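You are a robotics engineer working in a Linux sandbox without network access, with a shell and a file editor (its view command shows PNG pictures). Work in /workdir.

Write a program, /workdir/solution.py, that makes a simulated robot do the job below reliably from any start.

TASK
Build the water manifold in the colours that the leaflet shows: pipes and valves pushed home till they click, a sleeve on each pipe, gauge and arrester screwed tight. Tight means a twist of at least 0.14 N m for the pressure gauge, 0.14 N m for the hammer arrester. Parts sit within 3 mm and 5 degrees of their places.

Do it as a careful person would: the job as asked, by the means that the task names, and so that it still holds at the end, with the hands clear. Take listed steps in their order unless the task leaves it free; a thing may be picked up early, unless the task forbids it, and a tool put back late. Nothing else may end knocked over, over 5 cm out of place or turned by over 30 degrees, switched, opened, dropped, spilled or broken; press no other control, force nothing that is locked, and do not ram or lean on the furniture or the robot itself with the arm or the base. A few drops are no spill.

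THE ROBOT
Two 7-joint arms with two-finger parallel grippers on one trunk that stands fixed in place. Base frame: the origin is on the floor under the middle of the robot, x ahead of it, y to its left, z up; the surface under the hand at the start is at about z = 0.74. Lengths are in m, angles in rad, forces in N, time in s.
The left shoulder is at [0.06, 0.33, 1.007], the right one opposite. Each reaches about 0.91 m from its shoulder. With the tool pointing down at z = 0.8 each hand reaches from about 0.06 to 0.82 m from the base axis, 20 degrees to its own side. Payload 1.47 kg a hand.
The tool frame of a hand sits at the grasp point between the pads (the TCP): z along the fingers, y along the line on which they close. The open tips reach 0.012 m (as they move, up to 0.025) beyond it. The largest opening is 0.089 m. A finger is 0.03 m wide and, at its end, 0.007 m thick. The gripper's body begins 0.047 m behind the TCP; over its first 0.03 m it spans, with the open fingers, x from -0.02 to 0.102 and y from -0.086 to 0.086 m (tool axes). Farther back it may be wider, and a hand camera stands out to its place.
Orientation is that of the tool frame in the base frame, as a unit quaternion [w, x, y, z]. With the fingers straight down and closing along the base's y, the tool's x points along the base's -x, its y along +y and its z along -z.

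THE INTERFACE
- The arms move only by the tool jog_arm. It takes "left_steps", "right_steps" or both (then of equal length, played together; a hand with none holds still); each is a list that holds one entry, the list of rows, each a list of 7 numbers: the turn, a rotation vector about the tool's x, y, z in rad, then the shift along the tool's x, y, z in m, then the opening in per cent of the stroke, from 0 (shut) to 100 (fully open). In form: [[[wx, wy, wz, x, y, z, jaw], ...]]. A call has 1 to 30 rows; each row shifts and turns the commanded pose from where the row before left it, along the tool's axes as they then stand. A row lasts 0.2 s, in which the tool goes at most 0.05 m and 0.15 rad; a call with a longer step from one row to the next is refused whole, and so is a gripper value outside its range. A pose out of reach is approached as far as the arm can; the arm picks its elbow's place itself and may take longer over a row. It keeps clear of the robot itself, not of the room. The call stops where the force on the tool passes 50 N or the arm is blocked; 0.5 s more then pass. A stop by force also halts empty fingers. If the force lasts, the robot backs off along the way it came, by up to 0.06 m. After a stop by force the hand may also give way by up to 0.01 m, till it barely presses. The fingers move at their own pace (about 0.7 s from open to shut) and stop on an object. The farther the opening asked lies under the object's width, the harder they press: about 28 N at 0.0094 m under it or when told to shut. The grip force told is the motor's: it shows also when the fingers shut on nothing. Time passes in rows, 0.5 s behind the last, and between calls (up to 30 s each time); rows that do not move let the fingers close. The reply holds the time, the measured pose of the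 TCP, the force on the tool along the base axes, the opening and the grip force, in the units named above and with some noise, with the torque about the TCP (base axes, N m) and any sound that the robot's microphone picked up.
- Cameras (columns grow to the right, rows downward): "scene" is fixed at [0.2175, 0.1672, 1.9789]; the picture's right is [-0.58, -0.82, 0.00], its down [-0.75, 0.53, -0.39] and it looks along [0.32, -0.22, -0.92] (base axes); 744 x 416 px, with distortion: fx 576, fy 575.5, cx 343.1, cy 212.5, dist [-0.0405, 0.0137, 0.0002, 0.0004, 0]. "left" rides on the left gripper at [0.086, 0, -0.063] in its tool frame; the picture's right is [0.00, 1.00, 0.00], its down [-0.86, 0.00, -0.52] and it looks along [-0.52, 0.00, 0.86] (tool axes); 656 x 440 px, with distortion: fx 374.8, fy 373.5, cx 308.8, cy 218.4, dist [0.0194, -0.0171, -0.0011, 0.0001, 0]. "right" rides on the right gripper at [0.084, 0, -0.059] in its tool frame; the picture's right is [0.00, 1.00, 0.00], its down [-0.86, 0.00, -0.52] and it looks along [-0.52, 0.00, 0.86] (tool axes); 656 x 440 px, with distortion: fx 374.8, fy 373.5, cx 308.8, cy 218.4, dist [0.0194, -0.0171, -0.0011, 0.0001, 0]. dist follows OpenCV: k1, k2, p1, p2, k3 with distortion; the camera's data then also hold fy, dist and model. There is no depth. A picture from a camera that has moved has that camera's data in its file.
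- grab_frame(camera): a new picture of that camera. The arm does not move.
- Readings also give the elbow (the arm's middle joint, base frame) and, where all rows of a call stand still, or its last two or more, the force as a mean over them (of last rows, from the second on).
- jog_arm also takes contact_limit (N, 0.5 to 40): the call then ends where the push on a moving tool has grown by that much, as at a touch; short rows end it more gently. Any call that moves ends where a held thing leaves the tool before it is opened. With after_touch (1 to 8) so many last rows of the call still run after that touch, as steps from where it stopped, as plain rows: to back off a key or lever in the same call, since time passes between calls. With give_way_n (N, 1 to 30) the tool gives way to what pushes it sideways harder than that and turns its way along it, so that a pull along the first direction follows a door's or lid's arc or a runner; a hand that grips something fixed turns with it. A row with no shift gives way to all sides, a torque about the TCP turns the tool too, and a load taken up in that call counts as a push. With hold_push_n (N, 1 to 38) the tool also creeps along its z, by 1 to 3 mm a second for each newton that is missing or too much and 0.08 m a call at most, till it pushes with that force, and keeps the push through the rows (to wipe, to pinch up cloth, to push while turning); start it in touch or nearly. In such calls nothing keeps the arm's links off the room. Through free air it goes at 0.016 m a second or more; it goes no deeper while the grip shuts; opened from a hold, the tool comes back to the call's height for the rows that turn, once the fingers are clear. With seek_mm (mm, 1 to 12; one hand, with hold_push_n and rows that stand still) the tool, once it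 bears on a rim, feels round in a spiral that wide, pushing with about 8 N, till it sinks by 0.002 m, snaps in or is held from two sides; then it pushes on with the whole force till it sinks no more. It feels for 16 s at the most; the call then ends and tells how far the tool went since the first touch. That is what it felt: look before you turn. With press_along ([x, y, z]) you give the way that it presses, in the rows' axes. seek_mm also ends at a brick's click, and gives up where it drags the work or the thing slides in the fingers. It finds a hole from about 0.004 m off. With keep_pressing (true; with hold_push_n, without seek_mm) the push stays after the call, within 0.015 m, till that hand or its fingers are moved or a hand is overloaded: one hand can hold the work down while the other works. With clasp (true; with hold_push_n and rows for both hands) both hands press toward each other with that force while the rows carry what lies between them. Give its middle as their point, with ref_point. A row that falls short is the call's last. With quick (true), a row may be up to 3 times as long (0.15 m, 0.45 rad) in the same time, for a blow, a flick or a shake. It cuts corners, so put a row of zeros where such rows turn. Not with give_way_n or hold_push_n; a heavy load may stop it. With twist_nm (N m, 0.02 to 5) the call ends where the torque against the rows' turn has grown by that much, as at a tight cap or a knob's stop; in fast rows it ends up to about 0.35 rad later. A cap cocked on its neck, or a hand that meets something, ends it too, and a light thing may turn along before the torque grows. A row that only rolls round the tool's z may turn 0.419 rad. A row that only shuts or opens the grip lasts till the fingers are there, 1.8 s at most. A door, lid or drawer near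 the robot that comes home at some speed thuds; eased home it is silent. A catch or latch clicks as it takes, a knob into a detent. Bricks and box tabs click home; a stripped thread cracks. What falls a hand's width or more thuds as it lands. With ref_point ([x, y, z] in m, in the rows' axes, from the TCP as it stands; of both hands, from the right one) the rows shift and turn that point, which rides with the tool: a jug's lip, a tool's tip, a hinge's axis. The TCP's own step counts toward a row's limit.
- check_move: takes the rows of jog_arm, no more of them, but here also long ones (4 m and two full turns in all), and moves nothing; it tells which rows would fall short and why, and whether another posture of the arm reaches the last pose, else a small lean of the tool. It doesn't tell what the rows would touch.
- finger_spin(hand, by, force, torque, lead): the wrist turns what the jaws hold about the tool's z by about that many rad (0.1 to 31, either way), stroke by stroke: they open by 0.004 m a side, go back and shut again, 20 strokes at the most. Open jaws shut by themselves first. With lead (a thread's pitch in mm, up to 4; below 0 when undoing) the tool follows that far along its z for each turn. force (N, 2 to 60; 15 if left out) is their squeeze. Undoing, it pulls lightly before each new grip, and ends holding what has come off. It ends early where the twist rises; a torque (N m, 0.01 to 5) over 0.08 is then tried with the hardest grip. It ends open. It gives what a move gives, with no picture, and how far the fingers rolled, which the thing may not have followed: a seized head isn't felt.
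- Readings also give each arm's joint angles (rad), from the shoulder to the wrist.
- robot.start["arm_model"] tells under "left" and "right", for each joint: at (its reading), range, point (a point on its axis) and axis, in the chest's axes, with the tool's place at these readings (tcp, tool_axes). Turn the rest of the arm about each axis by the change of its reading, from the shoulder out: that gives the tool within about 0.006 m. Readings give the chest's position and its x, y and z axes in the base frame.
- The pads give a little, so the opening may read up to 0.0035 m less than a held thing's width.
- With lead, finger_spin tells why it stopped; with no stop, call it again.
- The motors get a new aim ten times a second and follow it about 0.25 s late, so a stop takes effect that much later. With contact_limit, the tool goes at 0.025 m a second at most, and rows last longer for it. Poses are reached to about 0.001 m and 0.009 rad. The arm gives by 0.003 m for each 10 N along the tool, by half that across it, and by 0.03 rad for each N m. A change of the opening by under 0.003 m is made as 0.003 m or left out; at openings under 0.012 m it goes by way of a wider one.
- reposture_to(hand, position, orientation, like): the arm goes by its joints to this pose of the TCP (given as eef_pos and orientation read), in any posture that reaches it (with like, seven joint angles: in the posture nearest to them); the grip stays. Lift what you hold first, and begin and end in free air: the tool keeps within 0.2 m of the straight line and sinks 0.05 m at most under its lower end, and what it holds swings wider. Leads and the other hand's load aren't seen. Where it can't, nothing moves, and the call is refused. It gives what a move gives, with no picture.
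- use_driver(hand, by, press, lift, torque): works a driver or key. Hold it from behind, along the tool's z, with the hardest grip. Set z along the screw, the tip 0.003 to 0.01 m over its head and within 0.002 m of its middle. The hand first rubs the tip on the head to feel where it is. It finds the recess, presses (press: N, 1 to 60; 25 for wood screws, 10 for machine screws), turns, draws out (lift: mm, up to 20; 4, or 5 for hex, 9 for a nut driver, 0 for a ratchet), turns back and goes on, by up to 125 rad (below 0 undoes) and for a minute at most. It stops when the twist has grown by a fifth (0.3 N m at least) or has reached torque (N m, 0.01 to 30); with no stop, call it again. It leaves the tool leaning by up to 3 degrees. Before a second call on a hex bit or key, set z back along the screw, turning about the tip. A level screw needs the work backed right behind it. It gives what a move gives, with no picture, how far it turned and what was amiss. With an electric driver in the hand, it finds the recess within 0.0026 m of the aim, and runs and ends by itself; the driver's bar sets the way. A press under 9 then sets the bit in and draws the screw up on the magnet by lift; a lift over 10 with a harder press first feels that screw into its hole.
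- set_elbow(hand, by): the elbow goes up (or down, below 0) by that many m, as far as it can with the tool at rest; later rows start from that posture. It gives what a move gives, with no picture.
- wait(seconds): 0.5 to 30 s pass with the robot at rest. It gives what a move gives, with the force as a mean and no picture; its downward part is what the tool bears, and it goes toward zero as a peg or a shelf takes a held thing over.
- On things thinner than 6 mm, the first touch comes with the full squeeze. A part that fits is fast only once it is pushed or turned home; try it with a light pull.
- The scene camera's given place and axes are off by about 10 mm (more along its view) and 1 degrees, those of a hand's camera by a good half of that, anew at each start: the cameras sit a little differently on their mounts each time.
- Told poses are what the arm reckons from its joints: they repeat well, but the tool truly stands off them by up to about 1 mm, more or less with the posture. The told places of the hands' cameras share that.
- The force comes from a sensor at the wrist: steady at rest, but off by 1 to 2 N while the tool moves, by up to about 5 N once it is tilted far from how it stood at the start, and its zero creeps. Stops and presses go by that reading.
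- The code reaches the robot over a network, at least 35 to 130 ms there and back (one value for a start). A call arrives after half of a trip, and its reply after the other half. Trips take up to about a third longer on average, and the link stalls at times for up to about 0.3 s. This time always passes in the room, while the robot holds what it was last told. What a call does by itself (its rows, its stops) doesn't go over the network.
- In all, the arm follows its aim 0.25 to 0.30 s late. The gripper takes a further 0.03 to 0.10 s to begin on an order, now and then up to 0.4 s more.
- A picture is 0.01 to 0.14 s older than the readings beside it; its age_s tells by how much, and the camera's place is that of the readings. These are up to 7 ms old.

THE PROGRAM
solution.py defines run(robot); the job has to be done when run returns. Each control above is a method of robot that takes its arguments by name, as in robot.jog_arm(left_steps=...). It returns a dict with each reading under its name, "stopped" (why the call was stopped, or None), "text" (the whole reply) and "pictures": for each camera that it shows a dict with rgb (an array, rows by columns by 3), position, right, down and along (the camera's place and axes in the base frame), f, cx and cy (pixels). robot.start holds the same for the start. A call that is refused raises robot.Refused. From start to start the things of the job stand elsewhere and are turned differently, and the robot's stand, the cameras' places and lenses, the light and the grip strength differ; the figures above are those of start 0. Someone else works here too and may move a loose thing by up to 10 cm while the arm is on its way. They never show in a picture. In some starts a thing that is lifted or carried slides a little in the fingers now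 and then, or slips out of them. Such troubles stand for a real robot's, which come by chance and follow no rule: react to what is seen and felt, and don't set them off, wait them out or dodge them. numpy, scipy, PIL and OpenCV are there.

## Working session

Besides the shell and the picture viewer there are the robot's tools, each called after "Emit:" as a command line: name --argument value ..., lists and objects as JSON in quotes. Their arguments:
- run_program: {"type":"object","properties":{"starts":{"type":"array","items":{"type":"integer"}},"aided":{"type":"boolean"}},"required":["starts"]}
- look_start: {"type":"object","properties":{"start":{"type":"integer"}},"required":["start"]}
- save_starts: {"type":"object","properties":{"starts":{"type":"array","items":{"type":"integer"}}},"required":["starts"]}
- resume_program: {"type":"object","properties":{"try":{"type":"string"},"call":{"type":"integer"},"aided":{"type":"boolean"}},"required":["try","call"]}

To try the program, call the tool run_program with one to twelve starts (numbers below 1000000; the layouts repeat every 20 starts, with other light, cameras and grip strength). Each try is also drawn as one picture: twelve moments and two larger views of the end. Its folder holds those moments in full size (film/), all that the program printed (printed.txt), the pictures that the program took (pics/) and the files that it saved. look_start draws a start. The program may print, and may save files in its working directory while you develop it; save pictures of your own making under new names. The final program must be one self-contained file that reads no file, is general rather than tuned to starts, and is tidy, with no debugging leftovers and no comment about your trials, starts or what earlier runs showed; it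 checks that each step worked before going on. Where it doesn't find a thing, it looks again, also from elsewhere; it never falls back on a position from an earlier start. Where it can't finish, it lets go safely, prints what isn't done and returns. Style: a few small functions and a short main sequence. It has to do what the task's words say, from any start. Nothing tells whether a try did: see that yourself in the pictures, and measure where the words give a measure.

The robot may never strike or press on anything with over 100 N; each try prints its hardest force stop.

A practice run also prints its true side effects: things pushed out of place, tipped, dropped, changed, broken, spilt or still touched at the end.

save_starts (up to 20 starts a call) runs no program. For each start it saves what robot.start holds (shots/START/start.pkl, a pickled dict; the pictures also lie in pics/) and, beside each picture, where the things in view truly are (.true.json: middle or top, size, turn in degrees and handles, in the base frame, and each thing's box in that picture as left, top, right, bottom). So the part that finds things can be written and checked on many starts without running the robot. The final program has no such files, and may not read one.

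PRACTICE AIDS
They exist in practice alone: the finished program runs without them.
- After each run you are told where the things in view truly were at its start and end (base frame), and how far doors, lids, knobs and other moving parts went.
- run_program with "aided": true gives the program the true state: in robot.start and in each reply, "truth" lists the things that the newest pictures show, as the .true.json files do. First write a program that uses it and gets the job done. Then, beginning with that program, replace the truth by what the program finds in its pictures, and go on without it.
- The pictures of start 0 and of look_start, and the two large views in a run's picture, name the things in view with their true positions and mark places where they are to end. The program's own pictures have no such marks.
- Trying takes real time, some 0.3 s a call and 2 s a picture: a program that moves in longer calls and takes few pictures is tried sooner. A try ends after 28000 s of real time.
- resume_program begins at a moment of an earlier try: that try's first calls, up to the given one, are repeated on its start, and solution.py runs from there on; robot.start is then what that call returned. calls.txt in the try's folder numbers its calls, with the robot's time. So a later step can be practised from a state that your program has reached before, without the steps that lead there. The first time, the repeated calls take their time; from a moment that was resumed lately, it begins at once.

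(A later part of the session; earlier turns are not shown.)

View /workdir/tmp/m.png

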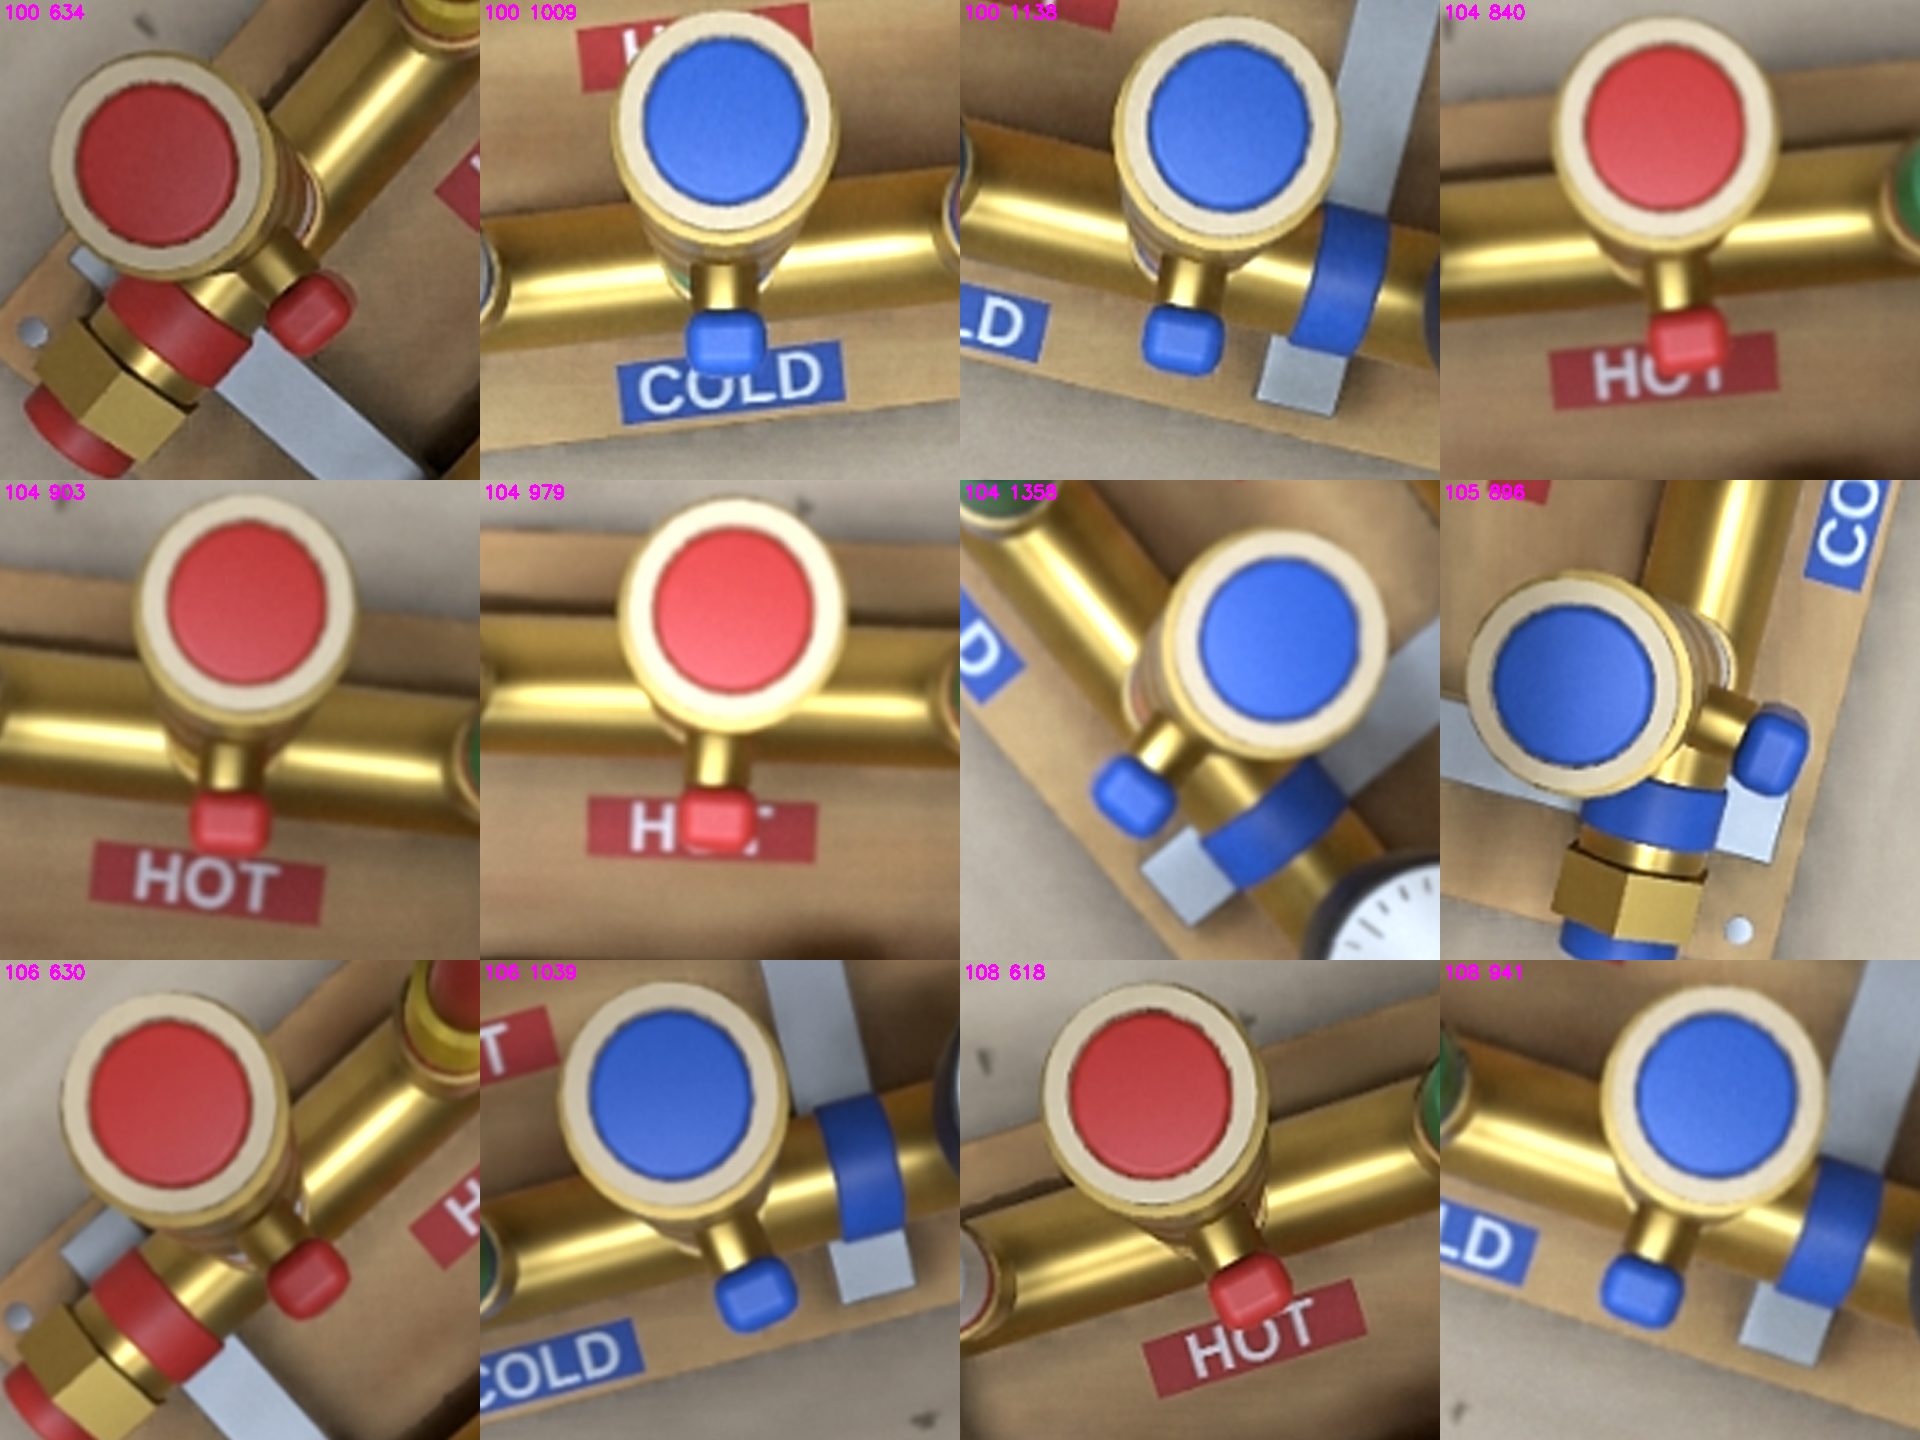

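```bash
cd /workdir; wc -l src/*.py; cat src/a_base.py src/b_arm.py
```

```text
   94 src/a_base.py
  169 src/b_arm.py
  137 src/c_picture.py
   99 src/d_shape.py
  113 src/e_models.py
  113 src/f_fit.py
  140 src/g_things.py
  133 src/h_room.py
  147 src/i_plan.py
  190 src/j_skills.py
  303 src/k_job.py
 1638 total
"""Builds the water manifold shown on the leaflet.

The hand cameras are calibrated on the bench, and every thing is found by fitting its shape to
their pictures. Each part is then looked at again, taken, stood upright in a free spot where that
is needed, fitted and checked.
"""
import itertools
from collections import namedtuple
from functools import cache, cached_property, partial

import cv2
import numpy as np
from scipy.optimize import least_squares
from scipy.sparse.csgraph import dijkstra
from scipy.spatial.transform import Rotation

TABLE = 0.74
STROKE = 0.089
UP = np.array([0.0, 0.0, 1.0])
RAD = np.pi / 180

# Ranges of hue, saturation and brightness, in pictures that are balanced to a grey bench.
PALETTE = {
    "red": (-25, 15, 0.28, 2, 0.15, 3), "orange": (14, 32, 0.35, 2, 0.2, 3), "copper": (12, 30, 0.22, 2, 0.15, 3),
    "brass": (34, 62, 0.33, 2, 0.12, 3), "yellow": (46, 70, 0.35, 2, 0.2, 3), "green": (95, 175, 0.18, 2, 0.1, 3),
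    "blue": (205, 250, 0.32, 2, 0.15, 3), "white": (185, 260, 0.06, 0.3, 0.5, 3),
    "grey": (185, 260, 0.07, 0.35, 0.15, 3), "black": (-90, 450, -1, 0.45, -1, 0.5), "wood": (20, 52, 0.09, 0.45, 0.4, 3),
    "shade": (-90, 450, -1, 2, -1, 0.9)}
MATERIALS = [*PALETTE, "any"]


class Setback(Exception):
    """A step did not work out and has to be tried anew."""


class Refusal(Setback):
    """The robot did not accept a call."""


# ---------------------------------------------------------------- geometry

def unit(v):
    v = np.asarray(v, float)
    return v / np.maximum(np.linalg.norm(v, axis=-1, keepdims=True), 1e-12)


def frame(place=(0, 0, 0), turn=(0, 0, 0)):
    """Poses as 4 x 4 matrices, from their places and rotation vectors."""
    place, turn = np.broadcast_arrays(np.asarray(place, float), np.asarray(turn, float))
    pose = np.tile(np.eye(4), (*place.shape[:-1], 1, 1))
    pose[..., :3, :3] = Rotation.from_rotvec(turn.reshape(-1, 3).copy()).as_matrix().reshape(*turn.shape, 3)
    pose[..., :3, 3] = place
    return pose


def along(axis, amounts):
    return np.multiply.outer(amounts, np.eye(3)[axis])


def turn_of(matrix):
    return Rotation.from_matrix(matrix[..., :3, :3]).as_rotvec()


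def carry(pose, points):
    """Points (N x 3) given in one or many poses, in the frame that holds those poses."""
    return points @ np.swapaxes(pose[..., :3, :3], -1, -2) + pose[..., None, :3, 3]


def raised(pose, height):
    return frame(along(2, height)) @ pose


def gap(a, b):
    return float(np.linalg.norm(a[:3, 3] - b[:3, 3]))


def heading(v):
    return np.arctan2(v[..., 1], v[..., 0])


def leaning(yaw, lean, place=(0, 0, 0)):
    """The tool pointing down, its camera toward yaw, then swung up toward yaw by lean."""
    return frame(place, along(2, yaw)) @ frame(turn=along(1, -lean)) @ frame(turn=(np.pi, 0, 0))


def between(a, b, step):
    """Even steps from one posture to another."""
    return np.linspace(a, b, int(np.ceil(np.abs(b - a).max() / step + 1e-6)) + 1)[1:]


def finger_reach(opening):
    """How far the finger tips stand beyond the TCP: they swing on links."""
    return np.sqrt(0.055 ** 2 - (opening / 2 - 0.009) ** 2) - 0.0304


# ---------------------------------------------------------------- arms

class Chain:
    """The kinematics of one arm, for many postures at once."""
    EASY = np.array([0, 0, 0, 1.7, 0, 1.0, 0])
    PULL = np.array([0.0, 0.02, 0.3, 0.02, 0.08, 0.02, 0.05])

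    def __init__(self, start, hand):
        model = start["arm_model"][hand]
        chest = frame(start["chest position"], turn_of(np.transpose(start["chest axes"])))
        self.at, self.range = np.array(model["at"]), np.array(model["range"])
        self.points = carry(chest, np.array(model["point"]))
        self.axes = unit(np.array(model["axis"]) @ chest[:3, :3].T)
        self.tool = chest @ frame(model["tcp"], turn_of(np.transpose(model["tool_axes"])))
        self.cross = [np.cross(np.eye(3), axis) for axis in self.axes]
        self.sense = np.sign(self.axes[0, 2])

    def forward(self, joints):
        """The tool's poses, and a point on and the direction of every joint's axis."""
        link = np.tile(np.eye(4), (len(joints), 1, 1))
        points, axes = [], []
        for j, cross in enumerate(self.cross):
            points.append(link[:, :3, :3] @ self.points[j] + link[:, :3, 3])
            axes.append(link[:, :3, :3] @ self.axes[j])
            angle = (joints[:, j] - self.at[j])[:, None, None]
            link[:, :3, :3] = link[:, :3, :3] @ (np.eye(3) + np.sin(angle) * cross
                                                 + (1 - np.cos(angle)) * cross @ cross)
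            link[:, :3, 3] = points[-1] - link[:, :3, :3] @ self.points[j]
        return link @ self.tool, np.stack(points, 1), np.stack(axes, 1)

    def follow(self, poses, joints, rounds=20, ease=0):
        """The postures near `joints` that reach the poses, and which of them do."""
        for k in range(rounds):
            tool, points, axes = self.forward(joints)
            miss = np.hstack([poses[:, :3, 3] - tool[:, :3, 3],
                              0.25 * turn_of(poses[:, :3, :3] @ tool[:, :3, :3].transpose(0, 2, 1))])
            rates = np.concatenate([np.cross(axes, tool[:, None, :3, 3] - points), 0.25 * axes], 2)
            jacobian = rates.transpose(0, 2, 1)
            inverse = rates @ np.linalg.inv(jacobian @ rates + (2e-3 if k < rounds - 10 else 1e-4) * np.eye(6))
            drift = (k < ease) * 2 * self.PULL * (self.EASY - joints)
            step = drift + (inverse @ (miss[..., None] - jacobian @ drift[..., None]))[..., 0]
            step /= np.maximum(1, np.abs(step).max(1, keepdims=True) / 0.4)
            joints = np.clip(joints + step, self.range[:, 0] + 0.12, self.range[:, 1] - 0.12)
        return joints, np.linalg.norm(miss, axis=1) < 4e-4

    def solve(self, poses):
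        """An elbow-up posture for each pose and its strain, which is infinite out of reach."""
        away = poses[:, :3, 3] - 0.2 * poses[:, :3, 2] - self.points[0]
        bearing = np.arctan2(away[:, 1], away[:, 0])
        roll = bearing - np.arctan2(-poses[:, 0, 1], poses[:, 1, 1]) - np.pi
        guess = np.tile(self.EASY, (len(poses), 1))
        guess[:, 0] = self.sense * bearing
        guess[:, 6] = self.sense * ((roll + np.pi) % (2 * np.pi) - np.pi)
        joints, reached = self.follow(poses, guess, rounds=40, ease=25)
        return joints, np.where(reached, self.strain(joints), np.inf)

    def lift(self, tools, heights, slant):
        """The tool's poses so much higher, with the wrist leaning in toward the shoulder by `slant` rad for each m."""
        tools = raised(tools, heights)
        across = np.cross(unit((tools[:, :3, 3] - self.points[0]) * (1, 1, 0)), UP)
        return nudged(tools, np.hstack([0 * across, across * slant * np.reshape(heights, (-1, 1))]))

    def strain(self, joints):
        room = np.minimum(joints - self.range[:, 0], self.range[:, 1] - joints)
        return (((joints - self.EASY) ** 2 * self.PULL).sum(1) + 6 * (np.maximum(0, 0.6 - room) ** 2).sum(1)
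                + 3 * np.maximum(0, 0.9 - joints[:, 3]) ** 2 + 3 * np.maximum(0, 0.4 - np.abs(joints[:, 5])) ** 2)


class Arm:
    """One arm with its hand and camera. It keeps the pose that was last commanded."""

    def __init__(self, robot, hand):
        self.robot, self.hand = robot, hand
        self.side = 1 if hand == "left" else -1
        self.chain = Chain(robot.start, hand)
        self.rest = self.chain.solve(leaning(0, 0.3, (0.33, 0.48 * self.side, 1.1))[None])[0][0]
        self.mount_error, self.bench_colour = np.zeros(6), None
        self.held, self.grip, self.told = None, None, ""
        self.read(robot.start)
        self.aim, self.jaw = self.pose, self.opening

    def read(self, reply):
        w, x, y, z = reply[self.hand + "_orientation"]
        self.pose = frame(reply[self.hand + "_eef_pos"], Rotation.from_quat([x, y, z, w]).as_rotvec())
        self.joints = np.array(reply[self.hand + "_joint angles"])
        self.force = np.array(reply[self.hand + "_wrist_force"])
        self.opening = reply[self.hand + "_opening"]
        self.stretched = "out of reach" in reply["text"]
        self.stopped = bool(reply["stopped"]) or self.stretched
        self.told += reply["text"]

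    def call(self, control, **arguments):
        """Works a control of the robot and notices when a held part is gone."""
        try:
            self.read(getattr(self.robot, control)(**arguments))
        except self.robot.Refused as refusal:
            raise Refusal(f"the robot refused: {refusal}")
        if self.stopped:
            self.aim = self.pose
        if self.held and self.opening < 0.006:
            self.held.pose, self.held, self.aim = None, None, self.pose
            raise Setback("it slipped out of the fingers")

    def jog(self, steps, **options):
        jaw = float(np.clip(100 * self.jaw / STROKE, 0, 100))
        self.call("jog_arm", **{self.hand + "_steps": [[[*map(float, step), jaw] for step in steps]]}, **options)

    def move(self, goal, step=0.025, pause=0, **options):
        """Goes straight to the goal; tells whether it got there without a stop."""
        turn = turn_of(np.linalg.inv(self.aim) @ goal)
        count = int(max(1, np.ceil(gap(self.aim, goal) / step), np.ceil(np.linalg.norm(turn) / 0.1)))
        shift = self.aim[:3, :3].T @ (goal[:3, 3] - self.aim[:3, 3]) / count
        steps = [[*turn / count, *shift @ frame(turn=turn * k / count)[:3, :3]] for k in range(count)]
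        steps += [np.zeros(6)] * pause
        for k in range(0, len(steps), 30):
            self.jog(steps[k:k + 30], **options)
            if self.stopped:
                return False
        self.aim = goal
        return True

    def feel_down(self, goal, slowly=0.012):
        """Goes down to the goal, the last of the way slowly; tells whether it met nothing."""
        free = self.aim[2, 3] <= goal[2, 3] + slowly or self.move(raised(goal, slowly), 0.005, contact_limit=4)
        free = free and (not slowly or self.move(goal, 0.0012, contact_limit=3))
        if not free and self.stretched:
            raise Setback("the place is out of reach")
        return free

    def repose(self, joints):
        """Goes to a posture by a straight line in joint space; where that is refused, the tool feels its way."""
        *way, goal = self.chain.forward(between(self.joints, joints, 0.2))[0]
        x, y, z, w = Rotation.from_matrix(goal[:3, :3]).as_quat().tolist()
        try:
            self.call("reposture_to", hand=self.hand, position=goal[:3, 3].tolist(), orientation=[w, x, y, z],
                      like=joints.tolist())
        except Refusal:
            all(self.move(tool, contact_limit=12) for tool in (*way, goal))
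        if self.stopped:
            raise Setback("the arm was stopped on its way")
        self.aim = goal

    def seek_hole(self):
        self.jog(np.zeros((3, 6)), hold_push_n=8, press_along=(-self.pose[2, :3]).tolist(), seek_mm=4)
        self.aim = self.pose

    def bear_down(self, force):
        """Presses harder and harder, yielding sideways, till something snaps or the force is reached."""
        for _ in range(20):
            if "snap" in self.told or self.force[2] > force:
                break
            deeper = np.clip(0.0003 * (force + 5 - self.force[2]), 0.001, 0.005)
            if not self.move(frame((*0.0002 * self.force[:2], -deeper)) @ self.aim, 0.003, pause=1):
                break
        self.move(self.aim, pause=3)

    def set_jaw(self, opening):
        if opening != self.jaw:
            self.jaw = opening
            self.move(self.aim)

    def look(self, things=()):
        """A new picture, in which the things are accounted for."""
        self.move(self.aim)
        picture = Picture(self.robot.grab_frame(camera=self.hand)["pictures"][self.hand], self)
        for thing in things:
            picture.account_for(thing)
        return picture
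```

```bash
cd /workdir; cat src/c_picture.py src/d_shape.py src/e_models.py
```

```text
# ---------------------------------------------------------------- pictures

class Picture:
    """A hand camera's picture without distortion, and where it was taken from."""

    def __init__(self, shot, arm):
        self.arm, self.tool, self.opening, self.known = arm, arm.pose, arm.opening, []
        self.lens = np.array([[shot["f"], 0, shot["cx"]], [0, shot["fy"], shot["cy"]], [0, 0, 1]])
        self.rgb = cv2.undistort(shot["rgb"], self.lens, np.array(shot["dist"], float))
        self.told = frame(shot["position"], turn_of(np.transpose([shot["right"], shot["down"], shot["along"]])))

    @property
    def camera(self):
        return self.told @ frame(self.arm.mount_error[:3], self.arm.mount_error[3:])

    def project(self, points):
        """The pixels of points in the base frame, and their depths."""
        camera = self.camera
        local = (points - camera[:3, 3]) @ (camera[:3, :3] @ self.lens.T)
        depth = np.maximum(local[..., 2], 1e-3)
        return local[..., :2] / depth[..., None], depth

    def rays(self, pixels):
        return unit(np.column_stack([pixels, np.ones(len(pixels))]) @ np.linalg.inv(self.lens).T)

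    def on_plane(self, pixels, height):
        camera = self.camera
        rays = self.rays(pixels) @ camera[:3, :3].T
        return camera[:3, 3] + rays * ((height - camera[2, 3]) / np.minimum(rays[:, 2:], -0.05))

    @cached_property
    def evidence(self):
        """For each material, how much each pixel speaks for (up to 100) or against it."""
        colours = np.float32(cv2.GaussianBlur(np.float32(self.rgb), (0, 0), 0.6) / self.arm.bench_colour)
        hue, saturation, brightness = cv2.split(cv2.cvtColor(colours, cv2.COLOR_RGB2HSV))
        values = np.array([(hue + 45) % 360 - 45, saturation, brightness])
        maps = np.zeros((len(MATERIALS), *hue.shape), np.int8)
        for layer, ranges in zip(maps, np.reshape([*PALETTE.values()], (-1, 3, 2, 1, 1))):
            inside = np.minimum(values - ranges[:, 0], ranges[:, 1] - values) * [[[30]], [[3000]], [[1200]]]
            layer[:] = np.clip(inside.min(0), -100, 100)
        blue, grey = maps[MATERIALS.index("blue")], maps[MATERIALS.index("grey")]
        blue[(blue < 0) & (grey > 0)] = 0
        return maps

    @cached_property
    def slopes(self):
        """For each pixel, how the colour changes there: a complex number of size up to 1, at twice the angle."""
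        logs = cv2.GaussianBlur(np.log(np.float32(self.rgb) + 15), (0, 0), 1.1)
        change = cv2.Sobel(logs, -1, 1, 0) + 1j * cv2.Sobel(logs, -1, 0, 1)
        strength = (np.abs(change) ** 2).sum(2)
        return (change ** 2).sum(2) / (strength + 0.02 + 5 * np.median(strength))

    @cached_property
    def depth(self):
        """How far the view is free of the fingers and of the things that were accounted for."""
        depth = np.full(self.rgb.shape[:2], -1, np.float32)
        depth[3:-3, 3:-3] = 9
        for prism in finger_shape(self.opening).prisms:
            self.draw(prism, self.tool, depth)
        return depth

    def draw(self, prism, pose, depth):
        """Enters a prism in the depth map; gives the pixels that it covers, with a margin."""
        pixels, depths = self.project(carry(pose, np.vstack([prism.low, prism.high])))
        mask = np.zeros(depth.shape, np.uint8)
        if depths.min() > 0.005:
            hull = cv2.convexHull(np.int32(np.round(pixels)))
            v, u = np.nonzero(cv2.fillConvexPoly(mask, hull, 1))
            rays, eye = self.rays(np.column_stack([u, v])), np.linalg.inv(pose) @ self.camera
            depth[v, u] = np.minimum(depth[v, u], prism.entry(eye[:3, 3], rays @ eye[:3, :3].T) * rays[:, 2])
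            cv2.polylines(mask, [hull], True, 1, 7)
        return np.nonzero(mask)

    def account_for(self, thing):
        """Lets a known thing hide what is behind it and claim the pixels that look like it."""
        if thing.pose is not None and thing not in self.known:
            self.known.append(thing)
            claimed = np.zeros(self.depth.shape, bool)
            for prism in thing.shape.prisms:
                inside = self.draw(prism, thing.pose, self.depth)
                kin = [MATERIALS.index(name) for name in (prism.material, *["white"] * (prism.material == "blue"))]
                claimed[inside] |= self.evidence[(kin, *np.array(inside)[..., None])].max(1) > -50
            self.evidence[:, claimed] = np.minimum(self.evidence[:, claimed], 0)

    def index(self, pixels):
        height, width = self.rgb.shape[:2]
        return (np.int32(np.clip(pixels[..., 1] + 0.5, 0, height - 1)),
                np.int32(np.clip(pixels[..., 0] + 0.5, 0, width - 1)))


def matched_rays(pictures):
    """Marks that show in two pictures: the two told camera poses and the two rays of each."""
    finder, marks, pairs = cv2.SIFT_create(contrastThreshold=0.008, enable_precise_upscale=True), [], []
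    for picture in pictures:
        grey = cv2.cvtColor(picture.rgb, cv2.COLOR_RGB2GRAY)
        lit = cv2.erode(np.uint8(cv2.blur(grey, (7, 7)) > 0.4 * np.median(grey)), np.ones((9, 9)))
        spots, looks = finder.detectAndCompute(grey, lit)
        pixels = np.array([spot.pt for spot in spots])
        marks.append((picture, picture.rays(pixels), picture.on_plane(pixels, TABLE), looks))
    for (one, rays_a, spots_a, looks_a), (two, rays_b, spots_b, looks_b) in itertools.combinations(marks, 2):
        near = np.uint8(np.linalg.norm(spots_a[:, None] - spots_b, axis=2) < 0.05)
        for match in cv2.BFMatcher().knnMatch(looks_a, looks_b, k=2, mask=near):
            if len(match) == 2 and match[0].distance < 0.7 * match[1].distance:
                pairs.append((one.told, two.told, rays_a[match[0].queryIdx], rays_b[match[0].trainIdx]))
    return [np.array(column) for column in zip(*pairs)]


def calibrate(arm, pictures):
    """Finds how the camera sits on its mount: rays to one mark must meet, and the finger tips be in their place."""
    arm.bench_colour = np.median(np.vstack([picture.rgb[:280:4, ::4] for picture in pictures]), axis=(0, 1))
    poses_a, poses_b, rays_a, rays_b = matched_rays(pictures)

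    def misses(error, bench_weight=1):
        first, second = (poses @ frame(error[:3], error[3:]) for poses in (poses_a, poses_b))
        a, b = (first[:, :3, :3] @ rays_a[..., None])[..., 0], (second[:, :3, :3] @ rays_b[..., None])[..., 0]
        base, normal = second[:, :3, 3] - first[:, :3, 3], np.cross(a, b)
        sine = np.linalg.norm(normal, axis=1)
        height = first[:, 2, 3] + a[:, 2] * (np.cross(base, b) * normal).sum(1) / sine ** 2
        return 1000 * np.concatenate([(unit(normal) * base).sum(1), bench_weight * sine * (height - TABLE)])

    def pivoted(turn):
        return np.append(told - frame(turn=turn)[:3, :3] @ seen, turn)

    solve = partial(least_squares, loss="cauchy", x_scale=0.01)
    for scale, bench_weight in ((3, 0), (1, 0), (1, 1), (0.4, 1)):
        arm.mount_error = solve(misses, arm.mount_error, f_scale=scale, args=(bench_weight,)).x
    told, seen = np.median([sight_fingers(picture) for picture in pictures], axis=0)
    arm.mount_error = pivoted(solve(lambda turn: misses(pivoted(turn)), arm.mount_error[3:], f_scale=0.4).x)


def sight_fingers(picture):
    """The point between the finger tips in the camera's axes: as the robot tells it, and as the picture shows it."""
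    tool = settle(tip_shape(picture.opening), picture.tool, [picture], np.diag([0.002, 0.002, 0.001, 0, 0, 0]))[0]
    del picture.depth
    return [(np.linalg.inv(camera) @ pose)[:3, 3] for camera, pose in ((picture.told, picture.tool), (picture.camera, tool))]


# ---------------------------------------------------------------- shapes

class Prism:
    """A prism along the z of `pose`, given in mm; with many sides it is a cylinder."""

    def __init__(self, material, radius, low, high, sides=24, at=(0, 0, 0), turn=(0, 0, 0), weight=1.0, sharp=True):
        self.material, self.sides, self.weight, self.sharp = material, sides, weight, sharp
        self.pose = frame(np.array(at) / 1000, np.array(turn) * RAD)
        angles = 2 * np.pi * np.arange(sides) / sides
        flats = np.column_stack([np.cos(angles), np.sin(angles)])
        ring = (flats + np.roll(flats, 1, 0)) / (1 + np.cos(angles[1])) * radius
        self.low, self.high = (carry(self.pose, np.column_stack([ring, np.full(sides, z)]) / 1000) for z in (low, high))
        self.normals = np.vstack([np.column_stack([flats, 0 * angles]), -UP, UP]) @ self.pose[:3, :3].T
        self.offsets = (self.normals * np.vstack([self.low, self.low[0], self.high[0]])).sum(1)

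    def entry(self, origins, ways):
        """How many `ways` from its origin each ray enters; infinite where it misses."""
        slope, depth = ways @ self.normals.T + 1e-12, self.offsets - origins @ self.normals.T
        enter = np.where(slope < 0, depth / slope, -np.inf).max(-1)
        return np.where(enter < np.where(slope > 0, depth / slope, np.inf).min(-1), enter, np.inf)

    def skin(self, grain):
        """Rows of point, normal and area, spread over the faces."""
        rows = []
        for k in range(self.sides):
            across, upward = self.low[(k + 1) % self.sides] - self.low[k], self.high[k] - self.low[k]
            points = (self.low[k] + spread(across, grain)[:, None] + spread(upward, grain)).reshape(-1, 3)
            area = np.linalg.norm(np.cross(across, upward)) / len(points)
            rows += [[*point, *self.normals[k], area] for point in points]
        sizes = np.ptp(self.low @ self.pose[:3, :3], axis=0)[:2, None] * self.pose[:3, :2].T
        grid = (spread(sizes[0], grain)[:, None] + spread(sizes[1], grain) - sizes.sum(0) / 2).reshape(-1, 3)
        area = np.linalg.norm(np.cross(*sizes)) / len(grid)
        for ring, normal in ((self.low, self.normals[-2]), (self.high, self.normals[-1])):
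            points = grid + ring.mean(0)
            rows += [[*point, *normal, area] for point in points if np.all(self.normals @ point < self.offsets + 1e-6)]
        return np.array(rows) * [1, 1, 1, 1, 1, 1, self.weight]

    def edges(self, grain):
        """Rows of point, direction, the normals of the two faces that meet, and whether they meet sharply."""
        rows = []
        for k, side in enumerate(self.normals[:-2]):
            after = (k + 1) % self.sides
            for a, b, other, sharp in ((self.low[k], self.low[after], self.normals[-2], self.sharp),
                                       (self.high[k], self.high[after], self.normals[-1], self.sharp),
                                       (self.low[k], self.high[k], self.normals[k - 1], self.sides == 4)):
                rows += [[*point, *unit(b - a), *side, *other, sharp] for point in a + spread(b - a, grain)]
        return np.array(rows)


def spread(span, grain):
    count = int(np.ceil(np.linalg.norm(span) / grain))
    return (np.arange(count)[:, None] + 0.5) / count * span


class Shape:
    """A rigid thing made of prisms."""
    SIGHTS = unit([[np.cos(2.4 * k) * np.sqrt(1 - z * z), np.sin(2.4 * k) * np.sqrt(1 - z * z), z]
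                   for k, z in enumerate(np.linspace(-0.995, 0.995, 200))])

    def __init__(self, prisms, grain=0.003):
        self.prisms, self.grain = prisms, grain
        self.corners = np.vstack([ring for prism in prisms for ring in (prism.low, prism.high)])

    def hidden(self, points, ways):
        """Whether the shape itself stands between the points and an eye that lies `ways` from them."""
        start = points + 20 * ways
        return np.any([prism.entry(start, -ways) < 20 - 5e-5 for prism in self.prisms], axis=0)

    def gather(self, sample):
        rows = [(sample(prism, self.grain), MATERIALS.index(prism.material)) for prism in self.prisms]
        return np.vstack([r for r, _ in rows]), np.concatenate([np.full(len(r), m) for r, m in rows])

    @cached_property
    def skin(self):
        return self.gather(Prism.skin)

    @cached_property
    def edges(self):
        return self.gather(Prism.edges)

    @cached_property
    def shown(self):
        """For each line of sight, the areas (mm2) of those points of the skin that are not hidden."""
        rows = self.skin[0]
        shown = np.float32(self.SIGHTS @ rows[:, 3:6].T > 0) * rows[:, 6] * 1e6
        for areas, sight in zip(shown, self.SIGHTS):
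            areas[areas > 0] *= ~self.hidden(rows[areas > 0, :3], sight)
        return shown

    def outline(self, eye):
        """The visible edges: their points, directions, and materials."""
        rows, materials = self.edges
        ways = unit(eye - rows[:, :3])
        first, second = (ways * rows[:, 6:9]).sum(1) > 0, (ways * rows[:, 9:12]).sum(1) > 0
        keep = np.flatnonzero((first != second) | (first & (rows[:, 12] > 0)))
        keep = keep[~self.hidden(rows[keep, :3] + 2e-4 * ways[keep], ways[keep])]
        return rows[keep, :3], rows[keep, 3:6], materials[keep]


BARS, PORTS, THREAD = {"red": 45, "blue": -45}, (90, 30, -30), -105


def pipe_shape(colour):
    return Shape([Prism(colour, 8, -41.5, 41.5, sharp=False), Prism("any", 6.9, -45, -41.5), Prism("white", 6.9, 44.9, 45),
                  Prism("any", 4.7, -45.1, 45.1), Prism("any", 8.05, -21.5, -20.5)])


def sleeve_shape(colour):
    pale = colour == "white"
    return Shape([Prism(colour, 11.5, -10, 9.9, weight=0.25 if pale else 1), Prism(colour, 11.5, 9.9, 10),
                  Prism("shade" if pale else colour, 8.6, -10.1, 10.1, weight=0.6)], grain=0.002)


@cache
def handle_shape(colour):
    return Shape([Prism("brass", 3.5, 13, 21, 12, turn=(0, -90, 0)),
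                  Prism(colour, 4.5, -18, 18, 12, at=(-24.5, 0, 0), weight=4)], grain=0.002)


@cache
def cap_shape(colour):
    return Shape([Prism(colour, 6, 34, 35.3), Prism("any", 13.5, -35, 35)], grain=0.002)


def valve_shape(colour):
    return Shape([Prism("brass", 13.5, -32, 32), Prism("any", 12.3, -35, 35), Prism(colour, 9, 34, 35.3, weight=3),
                  Prism("any", 8.5, -35.1, -34), *handle_shape(colour).prisms])


def gauge_shape(_):
    return Shape([Prism("brass", 6.6, -34, -23), Prism("brass", 8.5, -23, -10), Prism("black", 25, -10, 10),
                  Prism("white", 23.5, 9, 10.3), Prism("grey", 24.8, -10.1, -9)])


def arrester_shape(_):
    body = [Prism("copper", *sizes, sharp=False) for sizes in ((10.5, -32, 52), (13, -23, 49))]
    return Shape([Prism("brass", 6.6, -52, -40), Prism("brass", 11.2, -41, -31), *body])


def port_shape(colour, at=(0, 0, 0)):
    return Shape([Prism("brass", 13, 50, 79, at=at), Prism(colour, 12.5, 79, 84, at=at), Prism("any", 9.5, 83, 84.1, at=at)],
                 grain=0.002)


def thread_shape(_, at=(0, 0, 0)):
    return Shape([Prism("brass", 11.2, 50, 72, at=at), Prism("any", 7.3, 71, 72.1, at=at)], grain=0.002)


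def board_shape(_):
    prisms = [Prism("wood", (85, 170), 0, 12, 4), Prism("red", (10, 30), 11, 12.2, 4, at=(3, 30, 0)),
              Prism("blue", (10, 30), 11, 12.2, 4, at=(-73, 30, 0))]
    prisms += [Prism("grey", (75, 9), 12, 22, 4, at=(0, y, 0)) for y in (122, -68)]
    for colour, x in BARS.items():
        bar = dict(at=(x, 0, 39), turn=(-90, 0, 0))
        prisms += [Prism("brass", 16, -128, 138, **bar), Prism("brass", 18, -138, -128, **bar),
                   Prism("brass", 20, 138, 157, **bar), Prism(colour, 14.5, 157, 168, **bar),
                   Prism(colour, 17.5, 114, 130, **bar), Prism(colour, 17.5, -76, -60, **bar)]
        prisms += thread_shape(None, (x, THREAD, 0)).prisms
        prisms += [prism for y in PORTS for prism in port_shape(colour, (x, y, 0)).prisms]
    return Shape(prisms, grain=0.008)


def rack_shape(_):
    return Shape([Prism("wood", (58, 108), 0, 30, 4)], grain=0.008)


def on_leaflet(right, up):
    """A point of the leaflet's face, in mm."""
    return up * np.sin(30 * RAD), -right, 2 + up * np.cos(30 * RAD)


def leaflet_shape(_):
    def patch(material, right, up, size, front):
        return Prism(material, size, front - 1, front, 4, at=on_leaflet(right, up), turn=(0, -60, 0))
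    drawings = [patch("any", right, up, (22, 42), 0.1) for right in (-135, 0, 135) for up in (40, 128, 216)]
    return Shape([patch("white", 0, 150, (150, 211.5), 0), patch("any", 0, 150, (150, 211.5), -1), *drawings,
                  patch("any", 135, 45.2, (30.8, 61.5), 0.2), Prism("any", (90, 222), 0, 1, 4, at=(95, 0, 0))], grain=0.008)


def tip_shape(opening):
    tip, half = 1000 * finger_reach(opening), 500 * opening
    return Shape([Prism("black", (15.2, thick / 2), tip - back, tip - front, 4, at=(0, side * (half + thick / 2), 0))
                  for side in (1, -1) for thick, front, back in ((2, 1, 30), (6.9, 2.1, 12))], grain=0.001)


def finger_shape(opening):
    tip, half = 1000 * finger_reach(opening), 500 * opening
    return Shape([Prism("black", (15.5, thick / 2), tip - back, tip - front, 4, at=(0, side * (half + thick / 2), 0))
                  for side in (1, -1) for thick, front, back in ((7.5, 0, 14), (14, 14, 40), (24, 40, 55), (45, 55, 75))],
                 grain=0.004)


# For each kind: its shape, the material that gives it away, and the ways it rests (tilt, roll about its axis).
KINDS = {
    "board": (board_shape, "blue", [(0, 0)]),
    "leaflet": (leaflet_shape, "white", [(0, 0)]),
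    "rack": (rack_shape, "wood", [(0, 0)]),
    "port": (port_shape, None, [(0, 0)]),
    "thread": (thread_shape, "brass", [(0, 0)]),
    "pipe": (pipe_shape, None, [(0, 0), (90, 0)]),
    "gauge": (gauge_shape, "black", [(0, 0), (52, 0), (90, 0), (180, 0)]),
    "arrester": (arrester_shape, "copper", [(0, 0), (90, 0), (180, 0)]),
    "valve": (valve_shape, None, [(0, 0), (90, 24), (90, 156), (180, 0)]),
    "sleeve": (sleeve_shape, None, [(0, 0), (90, 0)])}

# For each kind of part, the heights of its middle over the bench: where it meets its socket,
# how far it is lowered into it, and where it is home.
FITS = {"gauge": (0.106, 0.1003, 0.095), "arrester": (0.124, 0.1185, 0.1134), "pipe": (0.129, 0.1095, 0.106),
        "sleeve": (0.161, 0.101, 0.095), "valve": (0.186, 0.1665, 0.163)}
SCREWED = ("gauge", "arrester")
```

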